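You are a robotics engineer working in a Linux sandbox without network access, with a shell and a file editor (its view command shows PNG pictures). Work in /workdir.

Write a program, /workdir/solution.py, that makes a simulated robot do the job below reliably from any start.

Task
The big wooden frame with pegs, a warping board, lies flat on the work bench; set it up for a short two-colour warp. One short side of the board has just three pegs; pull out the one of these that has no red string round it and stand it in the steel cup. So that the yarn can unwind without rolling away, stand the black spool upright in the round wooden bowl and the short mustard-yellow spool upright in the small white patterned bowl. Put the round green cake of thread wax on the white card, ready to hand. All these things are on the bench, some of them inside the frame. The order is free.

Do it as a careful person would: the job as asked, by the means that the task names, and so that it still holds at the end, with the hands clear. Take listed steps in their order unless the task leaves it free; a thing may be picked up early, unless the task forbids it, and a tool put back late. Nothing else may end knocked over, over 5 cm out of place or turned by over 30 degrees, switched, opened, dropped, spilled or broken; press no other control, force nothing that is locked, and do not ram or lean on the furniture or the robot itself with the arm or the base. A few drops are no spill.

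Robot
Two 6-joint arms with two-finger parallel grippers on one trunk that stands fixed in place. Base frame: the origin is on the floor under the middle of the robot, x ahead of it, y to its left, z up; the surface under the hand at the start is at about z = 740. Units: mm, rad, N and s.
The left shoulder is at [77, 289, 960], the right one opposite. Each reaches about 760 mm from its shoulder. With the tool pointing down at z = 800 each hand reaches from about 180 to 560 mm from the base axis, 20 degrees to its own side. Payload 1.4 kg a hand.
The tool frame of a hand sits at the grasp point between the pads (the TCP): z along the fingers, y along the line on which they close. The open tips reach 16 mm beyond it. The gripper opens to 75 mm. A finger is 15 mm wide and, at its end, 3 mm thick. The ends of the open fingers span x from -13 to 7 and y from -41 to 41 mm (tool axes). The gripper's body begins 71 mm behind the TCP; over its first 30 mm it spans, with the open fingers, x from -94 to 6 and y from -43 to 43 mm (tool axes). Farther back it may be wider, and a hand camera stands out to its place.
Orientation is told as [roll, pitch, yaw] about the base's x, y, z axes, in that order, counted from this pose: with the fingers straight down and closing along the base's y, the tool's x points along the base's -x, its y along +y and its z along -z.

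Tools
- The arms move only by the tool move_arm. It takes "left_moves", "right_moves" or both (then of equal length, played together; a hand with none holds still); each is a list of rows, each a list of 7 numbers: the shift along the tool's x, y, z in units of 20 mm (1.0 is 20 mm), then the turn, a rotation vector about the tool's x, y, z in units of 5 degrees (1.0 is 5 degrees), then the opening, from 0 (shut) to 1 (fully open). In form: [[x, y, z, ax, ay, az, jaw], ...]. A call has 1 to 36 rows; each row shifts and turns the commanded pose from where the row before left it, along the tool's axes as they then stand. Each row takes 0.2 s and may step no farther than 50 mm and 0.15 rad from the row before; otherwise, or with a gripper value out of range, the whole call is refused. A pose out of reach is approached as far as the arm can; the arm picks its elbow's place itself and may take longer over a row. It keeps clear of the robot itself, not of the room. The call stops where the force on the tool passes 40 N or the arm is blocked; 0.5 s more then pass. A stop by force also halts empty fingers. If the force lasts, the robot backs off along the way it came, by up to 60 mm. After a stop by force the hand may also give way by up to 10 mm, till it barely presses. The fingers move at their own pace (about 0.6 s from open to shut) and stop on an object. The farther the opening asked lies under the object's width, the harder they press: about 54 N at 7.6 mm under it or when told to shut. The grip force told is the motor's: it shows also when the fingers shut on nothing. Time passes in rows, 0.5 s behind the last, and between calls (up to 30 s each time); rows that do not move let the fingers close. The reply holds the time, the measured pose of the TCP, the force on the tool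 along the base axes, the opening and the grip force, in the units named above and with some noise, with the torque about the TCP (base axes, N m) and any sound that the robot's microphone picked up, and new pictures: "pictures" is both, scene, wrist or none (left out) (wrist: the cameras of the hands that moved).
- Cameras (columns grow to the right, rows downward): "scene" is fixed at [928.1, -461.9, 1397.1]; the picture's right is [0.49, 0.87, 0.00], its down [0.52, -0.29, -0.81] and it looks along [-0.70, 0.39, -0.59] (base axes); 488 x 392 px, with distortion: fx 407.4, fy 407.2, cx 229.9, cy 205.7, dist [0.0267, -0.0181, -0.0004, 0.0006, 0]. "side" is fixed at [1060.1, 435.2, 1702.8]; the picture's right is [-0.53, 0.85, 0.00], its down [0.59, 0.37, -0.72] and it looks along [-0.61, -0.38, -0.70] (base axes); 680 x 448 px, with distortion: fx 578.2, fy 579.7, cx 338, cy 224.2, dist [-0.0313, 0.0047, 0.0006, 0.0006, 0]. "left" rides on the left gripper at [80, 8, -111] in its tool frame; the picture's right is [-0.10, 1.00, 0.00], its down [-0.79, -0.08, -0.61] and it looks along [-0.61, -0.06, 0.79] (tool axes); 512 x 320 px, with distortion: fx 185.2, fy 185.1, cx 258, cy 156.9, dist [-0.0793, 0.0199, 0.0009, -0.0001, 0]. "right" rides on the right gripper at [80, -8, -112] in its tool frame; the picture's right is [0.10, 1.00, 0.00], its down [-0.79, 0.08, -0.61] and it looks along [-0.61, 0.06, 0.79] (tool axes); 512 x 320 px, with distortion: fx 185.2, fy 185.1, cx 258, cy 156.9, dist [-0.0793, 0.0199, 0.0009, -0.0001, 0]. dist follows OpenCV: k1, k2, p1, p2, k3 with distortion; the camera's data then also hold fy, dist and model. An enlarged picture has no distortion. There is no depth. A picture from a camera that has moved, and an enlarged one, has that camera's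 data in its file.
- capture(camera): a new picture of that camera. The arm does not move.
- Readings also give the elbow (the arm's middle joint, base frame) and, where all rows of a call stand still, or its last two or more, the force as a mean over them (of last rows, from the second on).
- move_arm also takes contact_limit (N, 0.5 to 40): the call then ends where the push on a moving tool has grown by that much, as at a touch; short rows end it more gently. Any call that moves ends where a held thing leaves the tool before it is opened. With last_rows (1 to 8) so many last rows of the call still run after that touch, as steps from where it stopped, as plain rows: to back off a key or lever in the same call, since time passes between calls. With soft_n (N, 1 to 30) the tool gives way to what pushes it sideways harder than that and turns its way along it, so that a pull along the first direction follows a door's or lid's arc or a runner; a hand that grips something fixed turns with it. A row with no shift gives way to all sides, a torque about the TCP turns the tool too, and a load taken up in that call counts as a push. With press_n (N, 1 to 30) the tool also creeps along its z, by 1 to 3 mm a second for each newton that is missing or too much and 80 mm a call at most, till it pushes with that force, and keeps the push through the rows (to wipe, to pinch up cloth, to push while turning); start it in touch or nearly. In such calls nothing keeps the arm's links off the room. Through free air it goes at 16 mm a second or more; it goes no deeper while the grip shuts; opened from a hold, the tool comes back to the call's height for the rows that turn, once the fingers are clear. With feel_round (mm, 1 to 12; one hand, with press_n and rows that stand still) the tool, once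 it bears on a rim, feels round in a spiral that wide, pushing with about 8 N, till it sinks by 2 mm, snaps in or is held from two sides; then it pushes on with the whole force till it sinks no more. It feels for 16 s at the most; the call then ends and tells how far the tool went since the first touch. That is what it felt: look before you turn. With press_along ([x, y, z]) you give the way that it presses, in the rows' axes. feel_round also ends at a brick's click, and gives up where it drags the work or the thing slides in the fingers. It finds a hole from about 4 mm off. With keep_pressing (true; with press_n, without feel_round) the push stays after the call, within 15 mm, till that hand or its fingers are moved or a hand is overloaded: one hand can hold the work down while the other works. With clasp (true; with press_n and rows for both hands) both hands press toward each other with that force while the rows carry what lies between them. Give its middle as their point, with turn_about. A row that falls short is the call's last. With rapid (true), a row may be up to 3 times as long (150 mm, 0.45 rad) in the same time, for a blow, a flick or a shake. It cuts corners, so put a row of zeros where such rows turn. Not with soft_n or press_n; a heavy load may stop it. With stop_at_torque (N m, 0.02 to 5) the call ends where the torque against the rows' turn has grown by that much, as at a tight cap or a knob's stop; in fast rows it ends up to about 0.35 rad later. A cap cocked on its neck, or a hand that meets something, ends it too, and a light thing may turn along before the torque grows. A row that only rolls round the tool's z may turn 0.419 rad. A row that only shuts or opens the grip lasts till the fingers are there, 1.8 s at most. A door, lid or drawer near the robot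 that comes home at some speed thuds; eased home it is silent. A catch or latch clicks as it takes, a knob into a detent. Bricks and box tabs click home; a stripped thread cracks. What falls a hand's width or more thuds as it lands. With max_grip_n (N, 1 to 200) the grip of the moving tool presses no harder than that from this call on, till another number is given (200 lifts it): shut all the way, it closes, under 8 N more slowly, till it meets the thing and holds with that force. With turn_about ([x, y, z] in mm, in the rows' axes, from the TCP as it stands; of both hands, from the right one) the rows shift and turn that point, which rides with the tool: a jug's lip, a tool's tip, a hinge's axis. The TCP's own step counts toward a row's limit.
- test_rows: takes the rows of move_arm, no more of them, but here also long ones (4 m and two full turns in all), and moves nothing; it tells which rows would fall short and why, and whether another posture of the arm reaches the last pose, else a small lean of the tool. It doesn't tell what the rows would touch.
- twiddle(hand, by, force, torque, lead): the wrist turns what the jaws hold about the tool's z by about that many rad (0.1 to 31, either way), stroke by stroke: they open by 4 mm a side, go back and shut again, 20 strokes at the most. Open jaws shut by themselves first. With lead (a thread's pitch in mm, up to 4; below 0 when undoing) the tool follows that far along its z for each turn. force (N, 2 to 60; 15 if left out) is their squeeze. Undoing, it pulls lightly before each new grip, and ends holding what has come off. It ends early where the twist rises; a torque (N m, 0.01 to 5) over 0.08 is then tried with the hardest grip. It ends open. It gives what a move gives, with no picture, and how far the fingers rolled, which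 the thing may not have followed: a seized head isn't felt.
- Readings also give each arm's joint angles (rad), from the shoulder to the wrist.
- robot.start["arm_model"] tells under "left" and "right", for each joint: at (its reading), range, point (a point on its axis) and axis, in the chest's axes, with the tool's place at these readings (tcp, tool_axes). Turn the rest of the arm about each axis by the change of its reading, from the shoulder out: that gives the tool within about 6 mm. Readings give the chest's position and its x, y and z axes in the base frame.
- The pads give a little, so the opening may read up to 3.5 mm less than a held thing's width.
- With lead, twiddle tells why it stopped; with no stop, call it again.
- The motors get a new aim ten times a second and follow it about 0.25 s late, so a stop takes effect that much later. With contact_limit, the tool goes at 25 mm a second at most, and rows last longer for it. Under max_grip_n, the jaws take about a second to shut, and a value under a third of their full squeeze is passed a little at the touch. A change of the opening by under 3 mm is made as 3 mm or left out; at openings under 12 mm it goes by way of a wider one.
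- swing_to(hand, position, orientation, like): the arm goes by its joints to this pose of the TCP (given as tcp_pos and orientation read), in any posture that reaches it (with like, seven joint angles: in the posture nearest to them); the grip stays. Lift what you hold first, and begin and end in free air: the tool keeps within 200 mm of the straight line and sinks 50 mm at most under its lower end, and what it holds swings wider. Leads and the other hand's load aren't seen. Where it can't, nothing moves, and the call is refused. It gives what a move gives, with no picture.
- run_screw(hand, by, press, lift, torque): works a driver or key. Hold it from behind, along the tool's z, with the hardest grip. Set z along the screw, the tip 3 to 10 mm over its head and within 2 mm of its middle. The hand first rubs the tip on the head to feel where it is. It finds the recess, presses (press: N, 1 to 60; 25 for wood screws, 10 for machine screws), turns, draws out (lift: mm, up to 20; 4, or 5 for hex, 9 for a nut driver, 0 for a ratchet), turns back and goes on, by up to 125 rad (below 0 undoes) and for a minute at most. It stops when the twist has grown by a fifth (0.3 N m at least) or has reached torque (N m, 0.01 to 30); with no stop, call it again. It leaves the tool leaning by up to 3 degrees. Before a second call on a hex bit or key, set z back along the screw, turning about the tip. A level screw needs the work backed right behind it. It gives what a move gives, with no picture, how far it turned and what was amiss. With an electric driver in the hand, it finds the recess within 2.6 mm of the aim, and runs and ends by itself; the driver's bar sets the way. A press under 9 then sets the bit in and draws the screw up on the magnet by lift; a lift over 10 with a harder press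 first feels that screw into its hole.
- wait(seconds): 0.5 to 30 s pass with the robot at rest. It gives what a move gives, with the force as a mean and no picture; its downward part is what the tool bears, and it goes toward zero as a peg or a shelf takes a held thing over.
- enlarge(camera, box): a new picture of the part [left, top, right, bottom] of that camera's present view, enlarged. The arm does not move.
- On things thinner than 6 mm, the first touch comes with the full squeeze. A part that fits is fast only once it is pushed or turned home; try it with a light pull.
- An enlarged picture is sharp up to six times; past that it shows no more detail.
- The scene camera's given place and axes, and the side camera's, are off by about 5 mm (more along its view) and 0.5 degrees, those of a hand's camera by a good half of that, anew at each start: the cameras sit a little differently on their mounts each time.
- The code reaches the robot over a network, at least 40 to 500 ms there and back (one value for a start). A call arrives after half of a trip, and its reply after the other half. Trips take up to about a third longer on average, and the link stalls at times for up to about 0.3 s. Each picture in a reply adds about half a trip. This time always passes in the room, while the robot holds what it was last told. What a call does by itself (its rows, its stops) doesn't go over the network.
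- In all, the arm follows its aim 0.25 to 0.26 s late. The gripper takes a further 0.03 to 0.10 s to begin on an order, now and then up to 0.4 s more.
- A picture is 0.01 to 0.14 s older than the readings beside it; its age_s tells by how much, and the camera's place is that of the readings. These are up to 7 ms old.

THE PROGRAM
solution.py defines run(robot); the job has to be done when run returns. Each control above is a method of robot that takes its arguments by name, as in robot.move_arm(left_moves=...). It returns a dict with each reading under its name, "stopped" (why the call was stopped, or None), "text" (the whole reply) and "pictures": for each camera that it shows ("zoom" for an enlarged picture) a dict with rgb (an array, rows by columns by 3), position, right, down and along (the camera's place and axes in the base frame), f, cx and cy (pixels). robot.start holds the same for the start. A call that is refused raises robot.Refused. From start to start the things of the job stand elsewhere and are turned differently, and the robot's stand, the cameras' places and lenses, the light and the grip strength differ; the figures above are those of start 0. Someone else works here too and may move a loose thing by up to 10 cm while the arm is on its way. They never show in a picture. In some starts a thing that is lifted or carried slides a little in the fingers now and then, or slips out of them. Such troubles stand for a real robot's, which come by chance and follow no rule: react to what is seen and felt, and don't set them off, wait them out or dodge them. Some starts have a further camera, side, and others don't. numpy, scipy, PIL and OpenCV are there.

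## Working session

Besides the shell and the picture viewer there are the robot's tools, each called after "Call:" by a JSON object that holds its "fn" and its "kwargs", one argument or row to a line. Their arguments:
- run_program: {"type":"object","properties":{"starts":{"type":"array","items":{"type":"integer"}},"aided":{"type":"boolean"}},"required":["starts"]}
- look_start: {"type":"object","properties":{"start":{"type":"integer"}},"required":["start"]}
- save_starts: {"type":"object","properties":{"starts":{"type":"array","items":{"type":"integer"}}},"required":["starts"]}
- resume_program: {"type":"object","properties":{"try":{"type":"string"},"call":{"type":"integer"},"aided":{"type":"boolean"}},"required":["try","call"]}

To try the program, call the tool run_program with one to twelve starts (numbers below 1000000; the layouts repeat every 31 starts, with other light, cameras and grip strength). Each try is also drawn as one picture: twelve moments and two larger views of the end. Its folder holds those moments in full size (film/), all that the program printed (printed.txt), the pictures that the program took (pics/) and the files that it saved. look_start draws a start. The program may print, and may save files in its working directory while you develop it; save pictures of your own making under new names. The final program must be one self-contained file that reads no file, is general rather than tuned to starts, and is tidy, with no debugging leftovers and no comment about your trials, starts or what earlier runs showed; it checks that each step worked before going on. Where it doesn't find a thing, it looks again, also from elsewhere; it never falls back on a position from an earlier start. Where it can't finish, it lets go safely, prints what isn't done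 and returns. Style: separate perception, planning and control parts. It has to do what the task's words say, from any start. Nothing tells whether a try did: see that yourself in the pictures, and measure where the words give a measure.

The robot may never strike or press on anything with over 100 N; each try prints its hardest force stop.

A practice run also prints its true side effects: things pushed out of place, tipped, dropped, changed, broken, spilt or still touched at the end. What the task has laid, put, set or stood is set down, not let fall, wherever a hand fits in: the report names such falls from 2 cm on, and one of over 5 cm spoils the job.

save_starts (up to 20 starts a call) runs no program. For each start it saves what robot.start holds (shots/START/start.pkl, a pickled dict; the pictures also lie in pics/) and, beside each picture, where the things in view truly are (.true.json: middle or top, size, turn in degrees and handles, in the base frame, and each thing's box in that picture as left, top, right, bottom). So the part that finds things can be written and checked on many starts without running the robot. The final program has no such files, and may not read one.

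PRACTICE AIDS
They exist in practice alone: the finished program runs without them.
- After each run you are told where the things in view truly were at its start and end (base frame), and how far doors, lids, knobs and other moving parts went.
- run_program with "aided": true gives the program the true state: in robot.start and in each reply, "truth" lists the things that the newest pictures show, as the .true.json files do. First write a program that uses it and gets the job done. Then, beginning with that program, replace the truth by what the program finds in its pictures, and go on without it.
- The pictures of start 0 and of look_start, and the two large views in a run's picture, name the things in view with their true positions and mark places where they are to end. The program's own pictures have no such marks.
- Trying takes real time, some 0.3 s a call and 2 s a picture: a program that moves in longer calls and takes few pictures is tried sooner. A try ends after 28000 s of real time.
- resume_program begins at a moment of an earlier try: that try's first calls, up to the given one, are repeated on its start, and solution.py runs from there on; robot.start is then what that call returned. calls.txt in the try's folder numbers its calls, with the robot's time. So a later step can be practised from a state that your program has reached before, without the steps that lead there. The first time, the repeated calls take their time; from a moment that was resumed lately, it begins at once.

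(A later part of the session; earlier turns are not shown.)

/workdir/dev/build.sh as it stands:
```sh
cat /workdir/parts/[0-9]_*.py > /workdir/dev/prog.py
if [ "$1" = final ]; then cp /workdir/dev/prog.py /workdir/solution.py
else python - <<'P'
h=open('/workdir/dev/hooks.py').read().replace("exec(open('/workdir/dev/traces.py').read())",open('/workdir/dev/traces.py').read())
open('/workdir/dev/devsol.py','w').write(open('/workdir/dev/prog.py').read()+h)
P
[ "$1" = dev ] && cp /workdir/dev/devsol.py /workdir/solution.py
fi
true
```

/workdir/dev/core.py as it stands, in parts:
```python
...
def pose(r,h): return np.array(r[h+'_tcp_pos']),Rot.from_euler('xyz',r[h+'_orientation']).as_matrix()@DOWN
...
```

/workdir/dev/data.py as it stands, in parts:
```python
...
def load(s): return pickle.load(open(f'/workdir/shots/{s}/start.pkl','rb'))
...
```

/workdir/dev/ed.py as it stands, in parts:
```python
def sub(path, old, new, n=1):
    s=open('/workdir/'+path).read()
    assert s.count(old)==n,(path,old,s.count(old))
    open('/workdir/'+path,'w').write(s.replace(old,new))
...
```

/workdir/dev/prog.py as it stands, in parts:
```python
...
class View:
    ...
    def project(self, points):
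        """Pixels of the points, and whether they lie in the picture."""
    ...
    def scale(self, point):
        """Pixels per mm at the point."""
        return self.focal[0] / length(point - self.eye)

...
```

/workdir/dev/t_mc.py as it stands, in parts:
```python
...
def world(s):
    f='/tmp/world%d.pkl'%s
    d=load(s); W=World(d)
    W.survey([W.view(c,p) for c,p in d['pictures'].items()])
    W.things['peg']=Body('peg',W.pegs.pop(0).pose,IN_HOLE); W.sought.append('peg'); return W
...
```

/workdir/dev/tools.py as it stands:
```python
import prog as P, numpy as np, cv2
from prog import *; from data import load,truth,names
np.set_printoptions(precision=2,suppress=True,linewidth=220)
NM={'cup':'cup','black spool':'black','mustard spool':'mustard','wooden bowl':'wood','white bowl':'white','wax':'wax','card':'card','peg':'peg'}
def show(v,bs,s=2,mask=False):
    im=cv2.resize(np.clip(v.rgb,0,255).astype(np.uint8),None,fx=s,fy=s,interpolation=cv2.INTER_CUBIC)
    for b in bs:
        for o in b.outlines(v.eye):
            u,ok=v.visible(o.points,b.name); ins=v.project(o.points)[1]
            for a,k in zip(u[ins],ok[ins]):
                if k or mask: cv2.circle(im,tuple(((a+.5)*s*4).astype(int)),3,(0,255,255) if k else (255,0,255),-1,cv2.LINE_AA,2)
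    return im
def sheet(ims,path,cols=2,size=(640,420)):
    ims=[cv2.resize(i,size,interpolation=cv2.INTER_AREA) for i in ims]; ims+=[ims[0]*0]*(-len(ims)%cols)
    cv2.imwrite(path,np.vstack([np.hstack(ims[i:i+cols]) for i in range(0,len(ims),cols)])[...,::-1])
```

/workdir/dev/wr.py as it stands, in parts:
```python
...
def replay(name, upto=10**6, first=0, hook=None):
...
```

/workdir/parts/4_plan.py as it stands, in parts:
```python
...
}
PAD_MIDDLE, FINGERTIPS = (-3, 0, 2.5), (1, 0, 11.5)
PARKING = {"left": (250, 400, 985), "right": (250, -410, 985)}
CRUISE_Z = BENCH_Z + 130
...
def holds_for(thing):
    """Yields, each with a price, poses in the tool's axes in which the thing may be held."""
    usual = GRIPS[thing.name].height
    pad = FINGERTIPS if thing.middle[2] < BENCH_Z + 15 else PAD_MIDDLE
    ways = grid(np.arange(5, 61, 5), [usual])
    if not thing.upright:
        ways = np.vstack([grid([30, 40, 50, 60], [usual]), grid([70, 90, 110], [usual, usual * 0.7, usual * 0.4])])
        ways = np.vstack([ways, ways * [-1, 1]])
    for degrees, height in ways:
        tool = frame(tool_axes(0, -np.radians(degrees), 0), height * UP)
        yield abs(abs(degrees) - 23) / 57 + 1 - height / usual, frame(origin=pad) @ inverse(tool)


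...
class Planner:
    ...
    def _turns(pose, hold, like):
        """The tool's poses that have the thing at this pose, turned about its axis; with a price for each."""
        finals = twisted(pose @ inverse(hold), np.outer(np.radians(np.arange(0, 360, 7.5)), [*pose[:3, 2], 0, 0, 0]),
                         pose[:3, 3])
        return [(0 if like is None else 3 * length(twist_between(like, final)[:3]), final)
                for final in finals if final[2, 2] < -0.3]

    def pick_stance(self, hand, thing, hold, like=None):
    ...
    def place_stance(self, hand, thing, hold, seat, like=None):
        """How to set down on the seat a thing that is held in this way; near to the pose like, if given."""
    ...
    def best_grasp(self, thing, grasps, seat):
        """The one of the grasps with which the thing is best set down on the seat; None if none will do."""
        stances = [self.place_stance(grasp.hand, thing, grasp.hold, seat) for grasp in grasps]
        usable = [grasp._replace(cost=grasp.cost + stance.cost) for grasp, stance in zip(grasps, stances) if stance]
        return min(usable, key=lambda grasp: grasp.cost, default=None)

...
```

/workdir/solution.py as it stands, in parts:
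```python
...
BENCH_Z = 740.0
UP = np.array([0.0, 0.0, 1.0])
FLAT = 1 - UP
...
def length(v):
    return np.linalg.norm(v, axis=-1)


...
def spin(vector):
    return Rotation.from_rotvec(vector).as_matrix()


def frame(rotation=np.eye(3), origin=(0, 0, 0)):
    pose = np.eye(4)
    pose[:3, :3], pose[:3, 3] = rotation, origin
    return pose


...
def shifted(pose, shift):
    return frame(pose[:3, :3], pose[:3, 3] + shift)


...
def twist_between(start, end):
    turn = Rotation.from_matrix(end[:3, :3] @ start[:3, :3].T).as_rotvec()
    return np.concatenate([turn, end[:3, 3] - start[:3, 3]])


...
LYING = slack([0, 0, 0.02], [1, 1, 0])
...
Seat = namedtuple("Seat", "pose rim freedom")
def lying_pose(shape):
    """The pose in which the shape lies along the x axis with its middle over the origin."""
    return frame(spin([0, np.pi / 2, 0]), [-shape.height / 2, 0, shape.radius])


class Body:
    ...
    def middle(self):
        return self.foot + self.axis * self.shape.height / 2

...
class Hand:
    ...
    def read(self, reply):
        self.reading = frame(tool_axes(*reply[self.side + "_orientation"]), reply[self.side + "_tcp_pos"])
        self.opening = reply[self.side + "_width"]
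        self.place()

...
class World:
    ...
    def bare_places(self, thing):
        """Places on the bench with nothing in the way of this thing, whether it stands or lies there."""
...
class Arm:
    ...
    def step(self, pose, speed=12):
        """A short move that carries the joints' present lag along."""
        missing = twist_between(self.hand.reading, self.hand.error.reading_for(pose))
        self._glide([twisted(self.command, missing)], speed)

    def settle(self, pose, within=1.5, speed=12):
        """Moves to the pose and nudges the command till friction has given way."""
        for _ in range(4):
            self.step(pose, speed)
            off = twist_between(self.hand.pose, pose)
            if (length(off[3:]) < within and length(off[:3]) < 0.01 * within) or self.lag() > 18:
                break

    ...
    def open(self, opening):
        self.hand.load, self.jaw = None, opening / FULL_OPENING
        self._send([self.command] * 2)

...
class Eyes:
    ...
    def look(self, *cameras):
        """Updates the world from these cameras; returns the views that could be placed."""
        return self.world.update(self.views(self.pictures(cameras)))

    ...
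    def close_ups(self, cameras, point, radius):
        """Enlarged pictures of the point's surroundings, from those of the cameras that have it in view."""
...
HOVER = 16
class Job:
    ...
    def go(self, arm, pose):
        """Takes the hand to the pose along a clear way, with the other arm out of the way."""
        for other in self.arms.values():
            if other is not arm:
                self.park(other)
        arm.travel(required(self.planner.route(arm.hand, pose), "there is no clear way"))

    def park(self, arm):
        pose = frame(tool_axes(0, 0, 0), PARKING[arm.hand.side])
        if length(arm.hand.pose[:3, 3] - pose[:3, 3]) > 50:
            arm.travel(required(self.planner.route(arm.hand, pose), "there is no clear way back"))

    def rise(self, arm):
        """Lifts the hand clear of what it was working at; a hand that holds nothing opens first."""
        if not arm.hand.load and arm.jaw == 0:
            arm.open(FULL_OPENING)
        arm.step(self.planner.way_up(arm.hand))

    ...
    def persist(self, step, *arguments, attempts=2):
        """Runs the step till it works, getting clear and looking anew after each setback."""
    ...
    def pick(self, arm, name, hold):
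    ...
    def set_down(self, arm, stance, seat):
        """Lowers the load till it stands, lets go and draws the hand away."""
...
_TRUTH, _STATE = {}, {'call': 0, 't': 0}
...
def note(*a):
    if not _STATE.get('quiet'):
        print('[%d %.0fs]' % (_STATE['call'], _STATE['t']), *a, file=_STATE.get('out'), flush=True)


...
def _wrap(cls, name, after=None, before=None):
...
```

```bash
cd /workdir; cat dev/wr.py; cat dev/t_h.py; cat dev/t_x.py; cat runs/016_start20/trace.txt | cut -c1-220 | head -70; ls runs/016_start20/pics | tr '\n' ' '
```

```text
"""World replay: feeds a recorded try's pictures and readings into a fresh World, whatever the control flow was."""
import sys; sys.path.insert(0,'/workdir/dev')
from devsol import *; import devsol as D
from tools import show, sheet
def replay(name, upto=10**6, first=0, hook=None):
    log=load_log(name); W=World(log[0][2]); D._take_truth(log[0][2]); D._STATE['quiet']=first>0
    latest={c:W.view(c,p) for c,p in log[0][2]['pictures'].items()}
    W.survey(list(latest.values())); group=[]; zooms=[]; jaw={'left':1,'right':1}; pend=None
    W.things['peg']=Body('peg',W.pegs.pop(0).pose,IN_HOLE); W.sought.append('peg'); W.in_progress=True
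    for i,(n,k,r) in enumerate(log[1:upto+1],1):
        D._STATE['call']=i; D._STATE['quiet']=i<first; D._take_truth(r)
        nxt=log[i+1] if i+1<len(log) else ('end',{},{})
        if n=='move_arm':
            side='left' if 'left_moves' in k else 'right'; h=W.hands[side]; j=k[side+'_moves'][-1][6]
            if j>0 and h.load:
                t=h.load; g=W.things.get(GOALS[t.name]); h.load=None
                if g: t.pose=frame(origin=t.foot*FLAT+g.floor*UP); t.freedom=LEANING if g.shape.floor else STANDING
            for x in W.hands.values(): x.read(r)
            if h.load and not h.grips(h.load): W.lose_load(h); note('LOST')
            if j==0 and jaw[side]>0:
                c=[t for t in W.things.values() if t.name in GOALS]+W.pegs
                t=min(c,key=lambda t:t.distance(h.pose[:3,3]))
                if t in W.pegs: W.pegs.remove(t); t=W.things['peg']=Body('peg',t.pose,IN_HOLE); W.sought.append('peg')
                if h.grips(t): h.take(t)
            jaw[side]=j
        elif n=='capture':
            v=W.view(k['camera'],r['pictures'][k['camera']]); latest[v.camera]=v; group.append(v)
            if nxt[0]!='capture': W.update(group); pend=group; group=[]
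        elif n=='enlarge':
            zooms.append(W.view(k['camera'],r['pictures']['zoom'],True))
        if n!='move_arm' and nxt[0] in('move_arm','end') or i==upto:
            for h in W.hands.values():
                if h.load and zooms: W.fit_load(h,[latest[h.side]]+zooms)
            if hook: hook(W,i,pend,zooms)
            if i<upto: zooms=[]; pend=None
    return W,pend,zooms,latest
if __name__=='__main__':
    W,V,Z,L=replay(sys.argv[1],int(sys.argv[3]),int(sys.argv[2]))
    if V or Z: sheet([show(v,W.solids(),2,True) for v in (V or [])+Z],'/workdir/viz/a.png')
from wr import *
import glob
from PIL import Image
log=load_log('015_start20')[:93]
new=D._pickle.load(open('/workdir/runs/017_start20/log.pkl','rb'))
files={}
for f in sorted(glob.glob('/workdir/runs/017_start20/pics/*.png')): files.setdefault(f.rsplit('_',1)[1][:-4],[]).append(f)
for n,k,r in new[:92:-1]:
    for c,p in r.get('pictures',{}).items(): p['rgb']=np.array(Image.open(files[c].pop()).convert('RGB'))
import wr; wr.load_log=lambda n: log+new[93:]
last=max(i for i,e in enumerate(new) if e[0]=='enlarge')
W,V,Z,L=wr.replay('x',last,9999)
h=W.hands['right']; print(h.pose[:3,3],h.reading[:3,3],W.things['mustard spool'].middle,W.board.pose[:3,3])
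ims=[]
for v in Z+[L['right']]:
    im=show(v,W.solids(),2 if v.hand else 1,True); s=2 if v.hand else 1
    for sg in (-1,1):
        for a in v.project(to_world(h.pose,finger_vertices(h.opening,sg)))[0]: cv2.circle(im,tuple((a*s).astype(int)),3,(255,255,0),-1)
    ims.append(im)
sheet(ims,'../viz/a.png',3,(620,500))
from wr import *
ims=[]
def hook(W,i,V,Z):
    if i in eval(sys.argv[2]): ims.extend(show(v,W.solids(),2,True) for v in (V or [])+Z)
replay(sys.argv[1],max(eval(sys.argv[2])),9999,hook)
sheet(ims,'../viz/a.png',3,(600,390))
[92 118s] look left,right,scene,side  cpu 0.7  sight bla,car,cup,mus,peg,wax,whi,woo | white [-4.1  2.6  0.5] tilt 0/0 musta [-6.5  0.9  0.9] tilt 89/90
[92 118s] ==== transfer ('mustard spool',)
[94 153s] travel right [ 316.4 -309.2  885. ] h19 t33 off [-0.5 -0.3 -0.6]
[95 153s] look right  cpu 0.2  sight cup,mus,whi | musta [-6.   0.9  0.9] tilt 89/90
[96 157s] settle [ 341.6 -311.3  800.2] h19 t33 off [1.9 0.6 2.6] [-0.4 -0.9  0.2] lag [1.5 0.2 2. ]
[97 157s] look right  cpu 0.2  sight mus,whi | musta [-6.4  0.4  0.9] tilt 89/90
[99 159s] look right  cpu 0.2  sight mus,whi | musta [-6.2  0.2  0.9] tilt 89/90
[104 165s] lowered touch  off [-0.2  0.3  4.5] [ 0.2 -0.   0.3] lag [-3.2  1.3  6.1]
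[105 165s] look right  cpu 0.2  sight mus,whi | musta [-6.2  0.   0.9] tilt 89/90
[106 167s] STOPPED stopped in row 1 (right hand): the force on the tool passed its limit at 40 N (the readings are from after the stop); the commanded pose is now the measured one
[106 167s] Setback: stopped in row 1 (right hand): the force on the tool passed its limit at 40 N (the readings are from after the stop); the commanded pose is now the measured one.
[113 173s] look left,right,scene,side  cpu 0.8  sight bla,car,cup,mus,peg,wax,whi,woo | white [-3.9  2.3  0.5] tilt 0/0 musta [-6.  -0.1  0.9] tilt 89/90
[113 173s] ==== transfer ('mustard spool',)
[115 187s] travel right [ 317.  -309.6  885. ] h19 t33 off [ 3.2 -1.1  0.5]
[116 187s] look right  cpu 0.2  sight cup,mus,whi | musta [-6.  -0.   0.9] tilt 89/90
[117 190s] settle [ 341.6 -311.3  800.2] h19 t33 off [-2.   1.9  2.1] [ 0.2  0.1 -0. ] lag [1.1 0.9 2.7]
[118 190s] look right  cpu 0.2  sight mus,whi | musta [-6.4 -0.3  0.9] tilt 89/90
[120 193s] look right  cpu 0.2  sight mus,whi | musta [-6.  -0.3  0.9] tilt 89/90
[125 199s] lowered touch  off [ 1.9 -0.2  4.7] [ 0.  -0.6  0.1] lag [3.  1.  4.4]
[126 199s] look right  cpu 0.2  sight mus | musta [-6.1 -0.4  0.9] tilt 89/90
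[127 201s] closed 47.5
[130 219s] travel right [ 318.5 -346.9  870. ] h-127 t59 off [-1.1  0.7 -3.9]
[131 219s] look right  cpu 0.2  sight  | musta [-1.8  0.8  9.4] tilt 1/179
[133 223s] settle [ 288.  -386.6  827.9] h-127 t59 off [ 0.1 -0.1  0.8] [ 0.1 -0.  -0.2] lag [ 0.9 -1.4  0.6]
[134 223s] look right  cpu 0.1  sight whi | musta [-1.4  1.7  8.4] tilt 0/179
[139 229s] lowered touch [ 291.5 -383.   751.2] off [ 1.1 -0.4 41.1] [ 1.6 -0.4 -0.8] lag [1.6 0.1 7.5]
[141 233s] Setback: the white bowl calls for a new grasp.
[147 236s] look left,right,scene,side  cpu 0.8  sight bla,car,cup,mus,peg,wax,whi,woo | musta [-5.   4.5 -3. ] tilt 0/180
[147 236s] ==== transfer ('mustard spool',)
[149 247s] travel right [ 271.9 -373.3  885. ] h-22 t10 off [ 0.8  0.3 -0.6]
[150 247s] look right  cpu 0.2  sight mus,peg,wax,whi | musta [ 3.6  1.1 -3. ] tilt 0/180
[152 250s] settle [ 287.7 -379.7  833.3] h-22 t9 off [-1.4  0.1 -1.8] [0.1 0.2 0.1] lag [ 0.8 -0.   1.3]
[153 250s] look right  cpu 0.2  sight mus,whi | musta [ 4.1  1.6 -3. ] tilt 0/180
[155 252s] look right  cpu 0.2  sight mus,whi | musta [ 4.4  2.5 -3. ] tilt 0/180
[159 257s] lowered   off [-0.2 -0.3 -0.2] [-0.2  0.  -0.3] lag [2.  0.2 1.6]
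[160 257s] look right  cpu 0.2  sight mus | white [-3.1  3.4  0.5] tilt 0/0 musta [ 3.4  2.  -3. ] tilt 0/180
[161 259s] closed 47.3
[163 264s] travel right [ 338.7 -394.   870.9] h-14 t10 off [-1.7  1.  -1.1]
[164 264s] look right  cpu 0.2  sight wax | white [-3.3  3.1  0.5] tilt 0/0 musta [ 3.3  1.5 -2.9] tilt 0/178 wax [ 4.3  2.3 -0.2] tilt 0/0
[166 264s] look right,scene,side  cpu 0.5  sight bla,car,cup,peg,wax,whi,woo | white [-3.7  2.5  0.5] tilt 0/0 musta [ 3.   1.1 -2.4] tilt 0/178
[168 264s] load support 0.76 hold [ 6.1 -0.5 46.3] tilt 0.8 open 47.3 musta [2.6 0.8 1.8] tilt 0/178
[169 268s] settle [ 386.8 -407.3  866.7] h-14 t10 off [ 0.1 -1.1  1.2] [-0.1  0.1 -0. ] lag [-1.6 -0.2  0. ]
[170 268s] look right  cpu 0.2  sight whi | musta [ 2.8 -0.3  1.9] tilt 0/178
[172 268s] load support 0.84 hold [ 7.4 -0.1 45.2] tilt 0.2 open 47.3 musta [1.4 0.3 2.8] tilt 0/178
[174 272s] look right  cpu 0.1  sight whi | musta [2.  0.5 2.6] tilt 0/178
[180 279s] lowered touch [ 389.9 -408.5  749.2] off [ 0.   0.3 35.2] [0.1 0.1 0.1] lag [ 1.6 -1.   9.8]
[183 283s] look right  cpu 0.2  sight mus,whi | musta [2.7 0.2 0.4] tilt 1/180
[183 283s] ==== transfer ('peg',)
[185 288s] travel right [ 366.6 -205.4  987.8] h14 t35 off [-0.2 -0.8 -7.2]
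[186 288s] look right  cpu 0.2  sight car,cup,peg,wax | cup [ 4.   2.7 -0. ] tilt 0/0 musta [2.7 0.2 0.4] tilt 1/180
[188 292s] settle [ 392.  -199.8  951. ] h14 t35 off [-0.1  0.7  0. ] [-0.1 -0.3 -0.2] lag [0.7 1.3 3.7]
[189 292s] look right  cpu 0.2  sight car,cup,peg,wax | cup [ 3.8  3.5 -0. ] tilt 0/0 musta [2.7 0.2 0.4] tilt 1/180
[191 294s] look right  cpu 0.2  sight bla,car,cup,peg,wax | cup [ 3.2  4.  -0. ] tilt 0/0 musta [2.7 0.2 0.4] tilt 1/180
[194 298s] lowered   off [ 0. -0.  1.] [-0.1  0.  -0.1] lag [2.5 0.9 3.5]
[195 298s] look right  cpu 0.2  sight bla,car,cup,peg,wax | cup [ 3.1  4.4 -0. ] tilt 0/0 musta [2.7 0.2 0.4] tilt 1/180
[196 300s] closed 14.0
[196 300s] pull
[210 329s] pulled
[212 329s] frame moved [ 0.  -0.  -0.1 -1.   0.1 -0. ]
[213 333s] travel right [ 364.4   14.7 1021.4] h44 t34 off [-0.4 -3.3 -2.4]
[214 333s] look right  cpu 0.2  sight car,cup,wax | musta [2.7 0.2 0.4] tilt 1/180
[216 333s] load support 0.73 hold [ 75.4   2.  120. ] tilt 0.5 open 14.0 peg [1.6 1.5 3.2] tilt 0/0
[218 337s] settle [ 399.6   47.5 1020.6] h44 t34 off [ 0.6  1.7 -0.6] [-0.1  0.1  0.1] lag [1.1 0.9 0. ]
[219 337s] look right  cpu 0.2  sight bla,car,wax | musta [2.7 0.2 0.4] tilt 1/180
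[221 337s] look right,scene,side  cpu 0.6  sight bla,car,cup,mus,wax,whi | musta [-5.6  2.4  2. ] tilt 0/180
[223 337s] load support 0.83 hold [ 76.    2.6 119.9] tilt 0.6 open 14.0 peg [0.9 1.7 0.7] tilt 0/0
[225 343s] look right  cpu 0.2  sight car,cup,wax | musta [-5.6  2.4  2. ] tilt 0/180
[232 351s] lowered touch [403.1  51.6 743.3] off [ 1.   0.2 29.2] [ 0.2 -0.1 -0.2] lag [1.2 1.9 9.9]
[235 355s] look right  cpu 0.2  sight bla,car,cup,wax | musta [-5.6  2.4  2. ] tilt 0/180
[237 355s] look right,scene,side  cpu 0.5  sight bla,car,cup,mus,peg,wax,whi,woo | musta [-5.7  2.3  2.5] tilt 1/180
110_side.json 110_side.png 114_right.json 114_right.png 116_right.json 116_right.png 119_right.json 119_right.png 125_right.json 125_right.png 131_left.json 131_left.png 132_right.json 132_right.png 133_scene.json 133_scene.png 134_side.json 134_side.png 138_right.json 138_right.png 140_right.json 140_right.png 142_right.json 142_right.png 149_right.json 149_right.png 155_right.json 155_right.png 158_right.json 158_right.png 169_left.json 169_left.png 170_right.json 170_right.png 171_scene.json 171_scene.png 172_side.json 172_side.png 175_right.json 175_right.png 179_right.json 179_right.png 181_right.json 181_right.png 186_right.json 186_right.png 191_right.json 191_right.png 192_scene.json 192_scene.png 193_side.json 193_side.png 194_zoom.json 194_zoom.png 195_zoom.json 195_zoom.png 197_right.json 197_right.png 198_zoom.json 198_zoom.png 199_zoom.json 199_zoom.png 201_right.json 201_right.png 211_right.json 211_right.png 214_right.json 214_right.png 217_right.json 217_right.png 220_right.json 220_right.png 224_right.json 224_right.png 242_scene.json 242_scene.png 243_side.json 243_side.png 245_right.json 245_right.png 246_zoom.json 246_zoom.png 247_zoom.json 247_zoom.png 250_right.json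 250_right.png 251_scene.json 251_scene.png 252_side.json 252_side.png 253_zoom.json 253_zoom.png 254_zoom.json 254_zoom.png 256_right.json 256_right.png 266_right.json 266_right.png 267_scene.json 267_scene.png 268_side.json 268_side.png 270_scene.json 270_scene.png 271_side.json 271_side.png 
```

```bash
cd /workdir; cat dev/tools.py; python - <<'P'
import cv2, numpy as np
d='runs/016_start20/pics/'
ims=[cv2.imread(d+f) for f in ['114_right.png','116_right.png','119_right.png','125_right.png']]
ims=[cv2.resize(i,None,fx=1.6,fy=1.6,interpolation=cv2.INTER_CUBIC) for i in ims]
cv2.imwrite('viz/a.png',np.vstack([np.hstack(ims[:2]),np.hstack(ims[2:])]))
P
```

```text
import prog as P, numpy as np, cv2
from prog import *; from data import load,truth,names
np.set_printoptions(precision=2,suppress=True,linewidth=220)
NM={'cup':'cup','black spool':'black','mustard spool':'mustard','wooden bowl':'wood','white bowl':'white','wax':'wax','card':'card','peg':'peg'}
def show(v,bs,s=2,mask=False):
    im=cv2.resize(np.clip(v.rgb,0,255).astype(np.uint8),None,fx=s,fy=s,interpolation=cv2.INTER_CUBIC)
    for b in bs:
        for o in b.outlines(v.eye):
            u,ok=v.visible(o.points,b.name); ins=v.project(o.points)[1]
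            for a,k in zip(u[ins],ok[ins]):
                if k or mask: cv2.circle(im,tuple(((a+.5)*s*4).astype(int)),3,(0,255,255) if k else (255,0,255),-1,cv2.LINE_AA,2)
    return im
def sheet(ims,path,cols=2,size=(640,420)):
    ims=[cv2.resize(i,size,interpolation=cv2.INTER_AREA) for i in ims]; ims+=[ims[0]*0]*(-len(ims)%cols)
    cv2.imwrite(path,np.vstack([np.hstack(ims[i:i+cols]) for i in range(0,len(ims),cols)])[...,::-1])
```

View /workdir/viz/a.png

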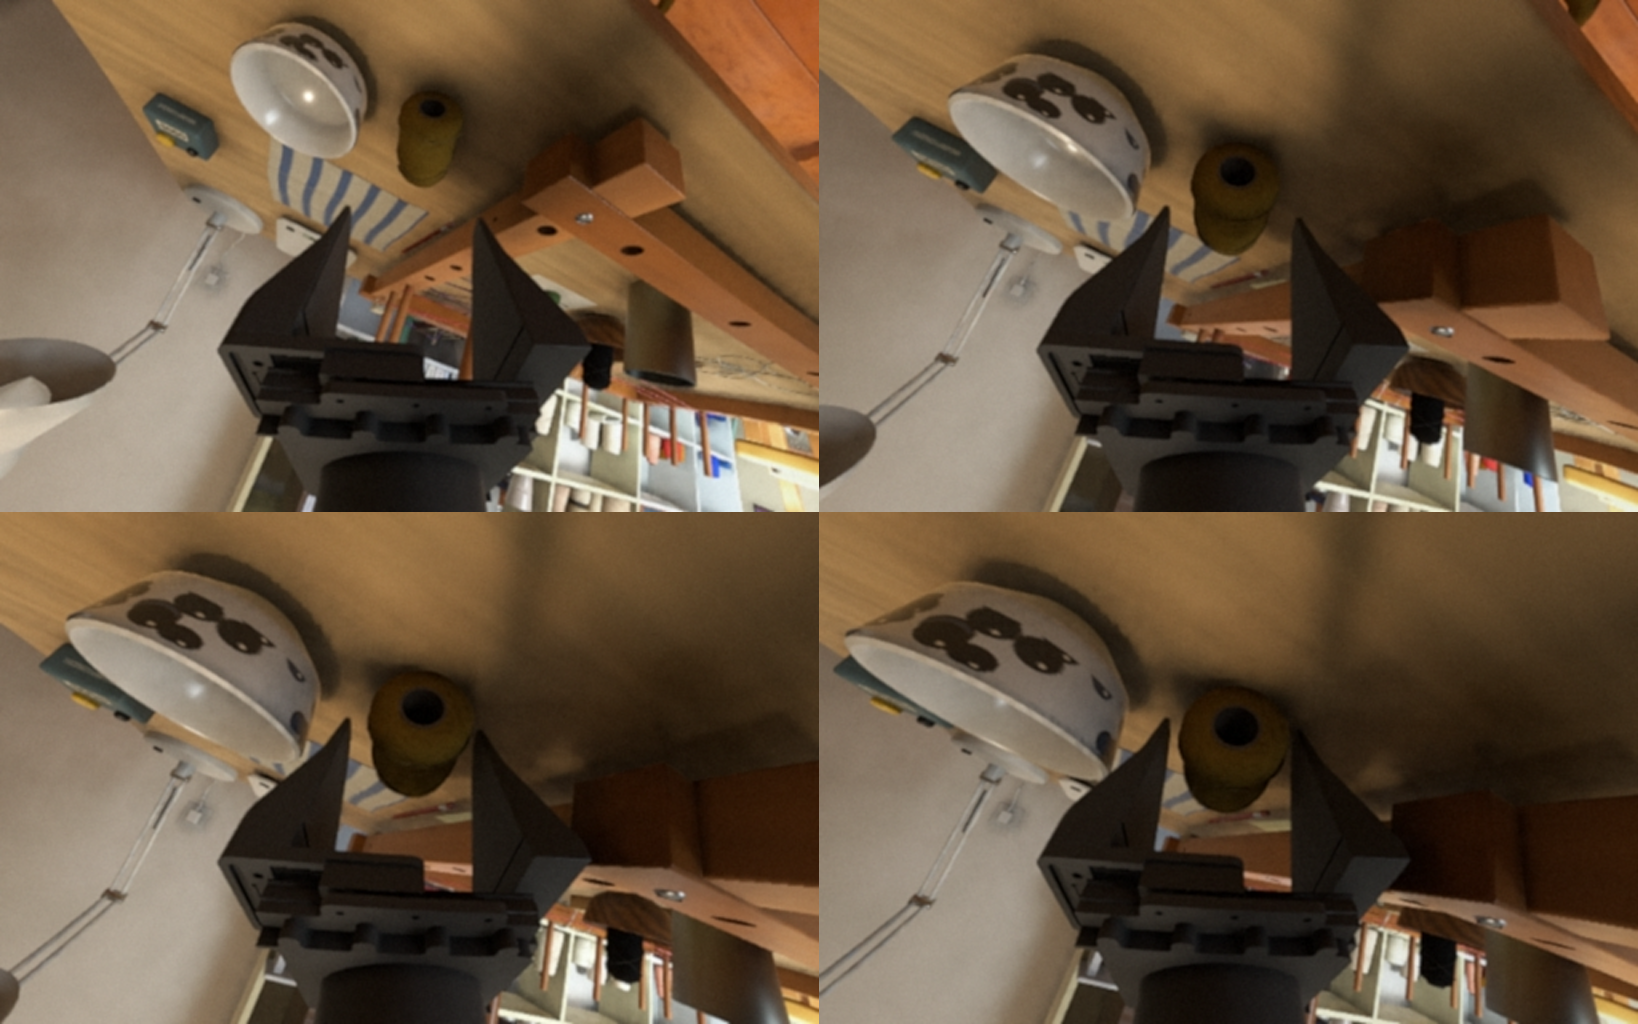

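```bash
cd /workdir; cat > dev/t_z.py <<'P'
from wr import *
import glob
from PIL import Image
ims=[]
def grab(name,upto=10**6):
    out=[]
    def hook(W,i,V,Z):
        for h in W.hands.values():
            if h.load and h.load.name==sys.argv[1]:
                for v in Z:
                    u=v.project(h.load.middle)[0]; r=v.scale(h.load.middle)*h.load.shape.height*0.75
                    M=np.array([[200/r,0,200-u[0]*200/r],[0,200/r,200-u[1]*200/r]])
                    out.append(cv2.warpAffine(np.clip((v.rgb/255)**0.6*255,0,255).astype(np.uint8),M,(400,400),flags=cv2.INTER_CUBIC))
    replay(name,upto,9999,hook); return out
for n in sys.argv[2:]: ims+=grab(n)[:4]
sheet(ims,'../viz/a.png',4,(400,400))
P
cd dev; export OMP_NUM_THREADS=1; sh build.sh; python t_z.py "mustard spool" 014_start10 014_start12; python - <<'P'
import cv2, numpy as np
d='../runs/016_start20/pics/'
ims=[cv2.resize(cv2.imread(d+f),(400,400)) for f in ['194_zoom.png','195_zoom.png','198_zoom.png','199_zoom.png']]
a=cv2.imread('../viz/a.png')
cv2.imwrite('../viz/a.png',np.vstack([a,((np.hstack(ims)/255)**0.6*255).astype(np.uint8)]))
P
```

```text
(no output)
```

View /workdir/viz/a.png

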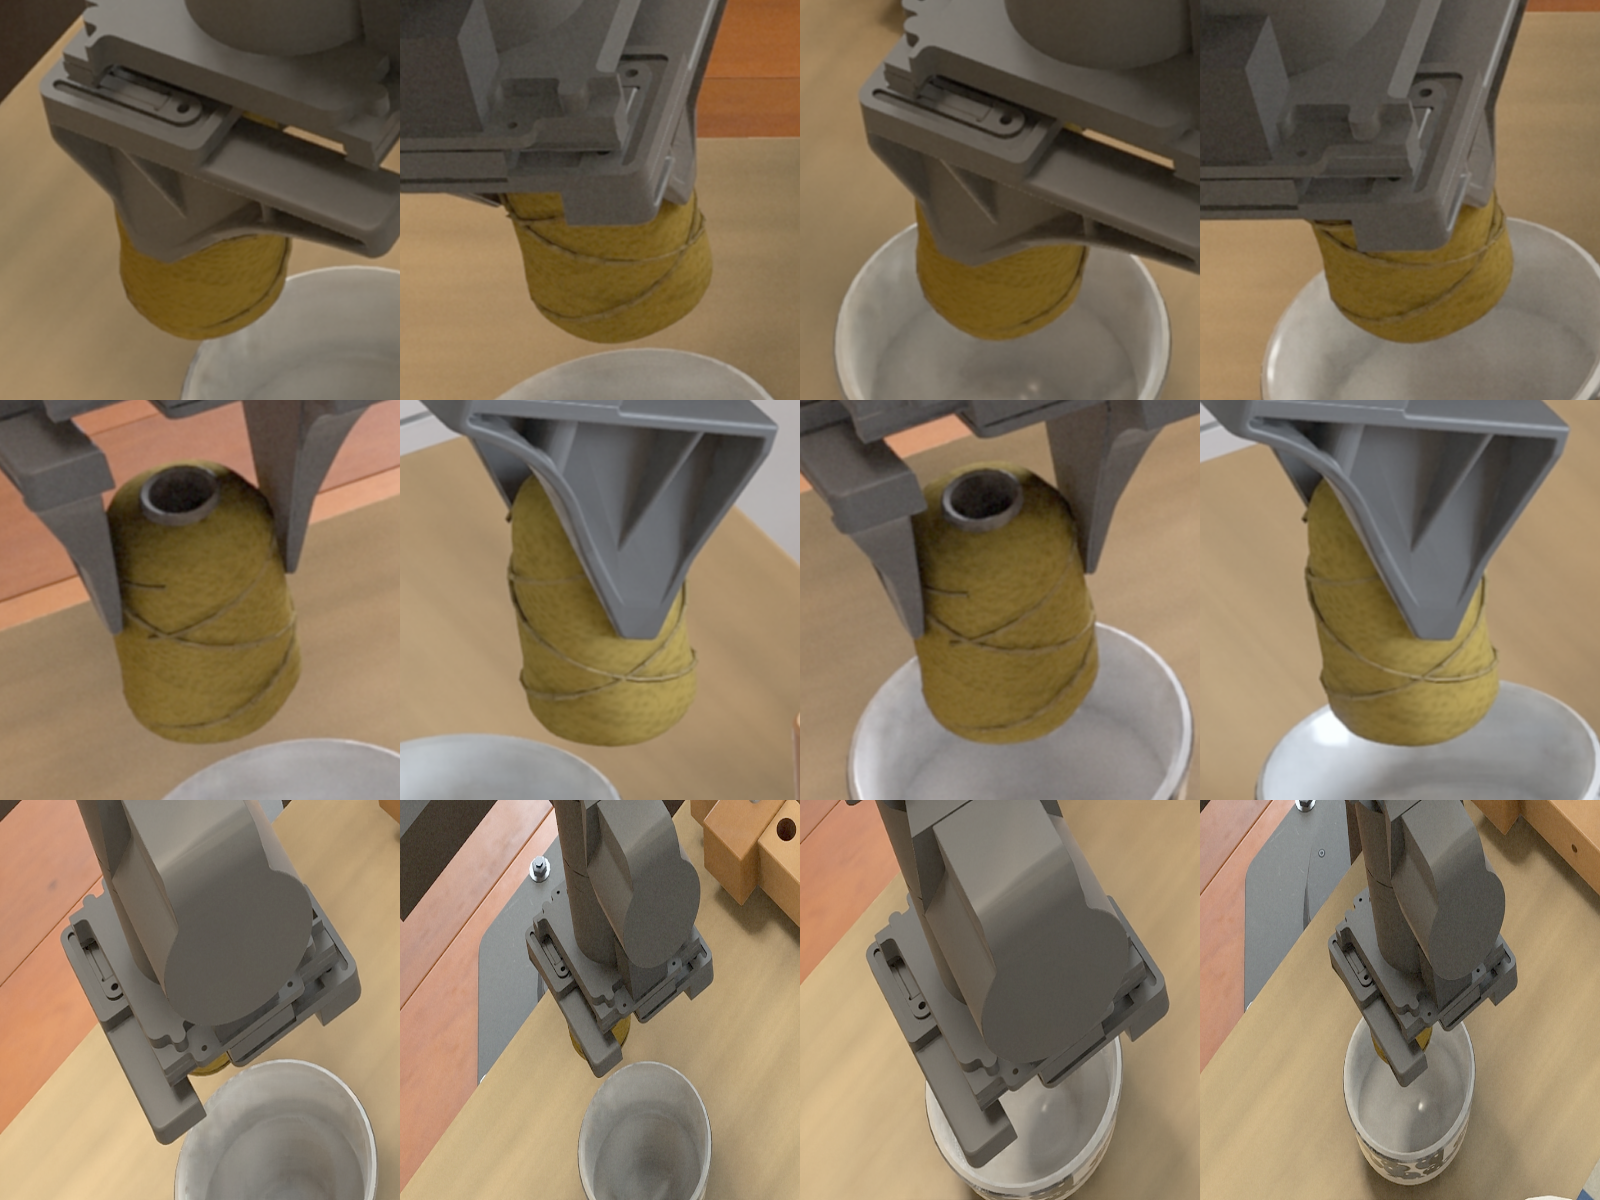

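```bash
cd /workdir/dev; cat ed.py; python - <<'P'
from ed import *
p='../parts/4_plan.py'
sub(p,'''PAD_MIDDLE, FINGERTIPS = (-3, 0, 2.5), (1, 0, 11.5)
''','''PAD_MIDDLE, FINGERTIPS = np.array([-3, 0, 2.5]), np.array([1, 0, 11.5])
''')
sub(p,'''    pad = FINGERTIPS if thing.middle[2] < BENCH_Z + 15 else PAD_MIDDLE
''','''    pad = PAD_MIDDLE + (FINGERTIPS - PAD_MIDDLE) * np.interp(thing.middle[2] - BENCH_Z, [15, 35], [1, 0])
''')
sub(p,'''        return [(0 if like is None else 3 * length(twist_between(like, final)[:3]), final)
                for final in finals if final[2, 2] < -0.3]
''','''        return [(3 * abs(final[2, 1]) + (0 if like is None else 3 * length(twist_between(like, final)[:3])), final)
                for final in finals if final[2, 2] < -0.3]
''')
P
cat >> traces.py <<'P'


LAY = ()
def _lay(job, name, rng):
    """Test only: the arm lays the thing down somewhere near, and the program forgets that."""
    w, P = job.world, job.planner
    thing = w.things[name]; was, freedom = thing.pose, thing.freedom
    grasps = P.grasps(thing); places = w.bare_places(thing)
    places = places[length((places - thing.foot) * FLAT) < (110 if name != 'peg' else 260)]
    for _ in range(40 if len(places) else 0):
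        seat = Seat(frame(spin(rng.uniform(0, 6.3) * UP), places[rng.integers(len(places))]) @ lying_pose(thing.shape), 0, LYING)
        g = P.best_grasp(thing, grasps, seat)
        if g and g.cost < 6: break
    else:
        return note('LAY: no plan', name)
    arm = job.arms[g.hand.side]; hand = arm.hand
    job.pick(arm, name, g.hold)
    stance = P.place_stance(hand, thing, hand.hold, seat)
    if stance is None:
        return note('LAY: no stance', name)
    job.go(arm, stance.far); job.eyes.look(hand.side); arm.settle(stance.near, 3); job.eyes.look(hand.side)
    arm.step(shifted(stance.final, HOVER * UP)); job.set_down(arm, stance, seat); job.rise(arm)
    job.eyes.look(hand.side); job.eyes.close_ups([hand.side], thing.middle, 75)
    job.park(arm); job.eyes.look(*w.cameras); job.eyes.close_ups(w.cameras, thing.middle, 75)
    note('LAID', name, 'axis', seat.pose[:3, 2] * 10, 'at', seat.pose[:3, 3], _TRUTH.get(name))
    _STATE.setdefault('laid', []).append((name, _STATE['call'], seat.pose))
    _pickle.dump(_STATE['laid'], open('laid.pkl', 'wb'))
    thing.pose, thing.freedom = was, freedom


def _after_pegs(job, r, dt):
    rng = np.random.default_rng(int(abs(job.robot.start['left_tcp_pos'][0]) * 10))
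    if LAY and not _STATE.get('laying'):
        _STATE['laying'] = True
        for n in ('black spool', 'mustard spool'):
            job.eyes.close_ups(job.world.cameras, job.world.things[n].middle, 75)
        for n in LAY:
            job.persist(_lay, job, n, rng, attempts=1)
        if 'stop' in MODE:
            raise SystemExit('laid')
MODE = ''
_wrap(Job, 'tell_pegs_apart', _after_pegs)
P
sh build.sh dev; sed -i "s/^LAY = ()/LAY = ('mustard spool', 'black spool')/; s/^MODE = ''/MODE = 'stop'/" ../solution.py; python -c "import ast;ast.parse(open('../solution.py').read())"
```

```text
def sub(path, old, new, n=1):
    s=open('/workdir/'+path).read()
    assert s.count(old)==n,(path,old,s.count(old))
    open('/workdir/'+path,'w').write(s.replace(old,new))
def cut(path, first, upto, new):
    s=open('/workdir/'+path).read()
    a=s.index(first); b=s.index(upto,a)
    open('/workdir/'+path,'w').write(s[:a]+new+s[b:])Traceback (most recent call last):
  File "<stdin>", line 3, in <module>
  File "/workdir/dev/ed.py", line 2, in sub
    s=open('/workdir/'+path).read()
      ~~~~^^^^^^^^^^^^^^^^^^
FileNotFoundError: [Errno 2] No such file or directory: '/workdir/../parts/4_plan.py'
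```

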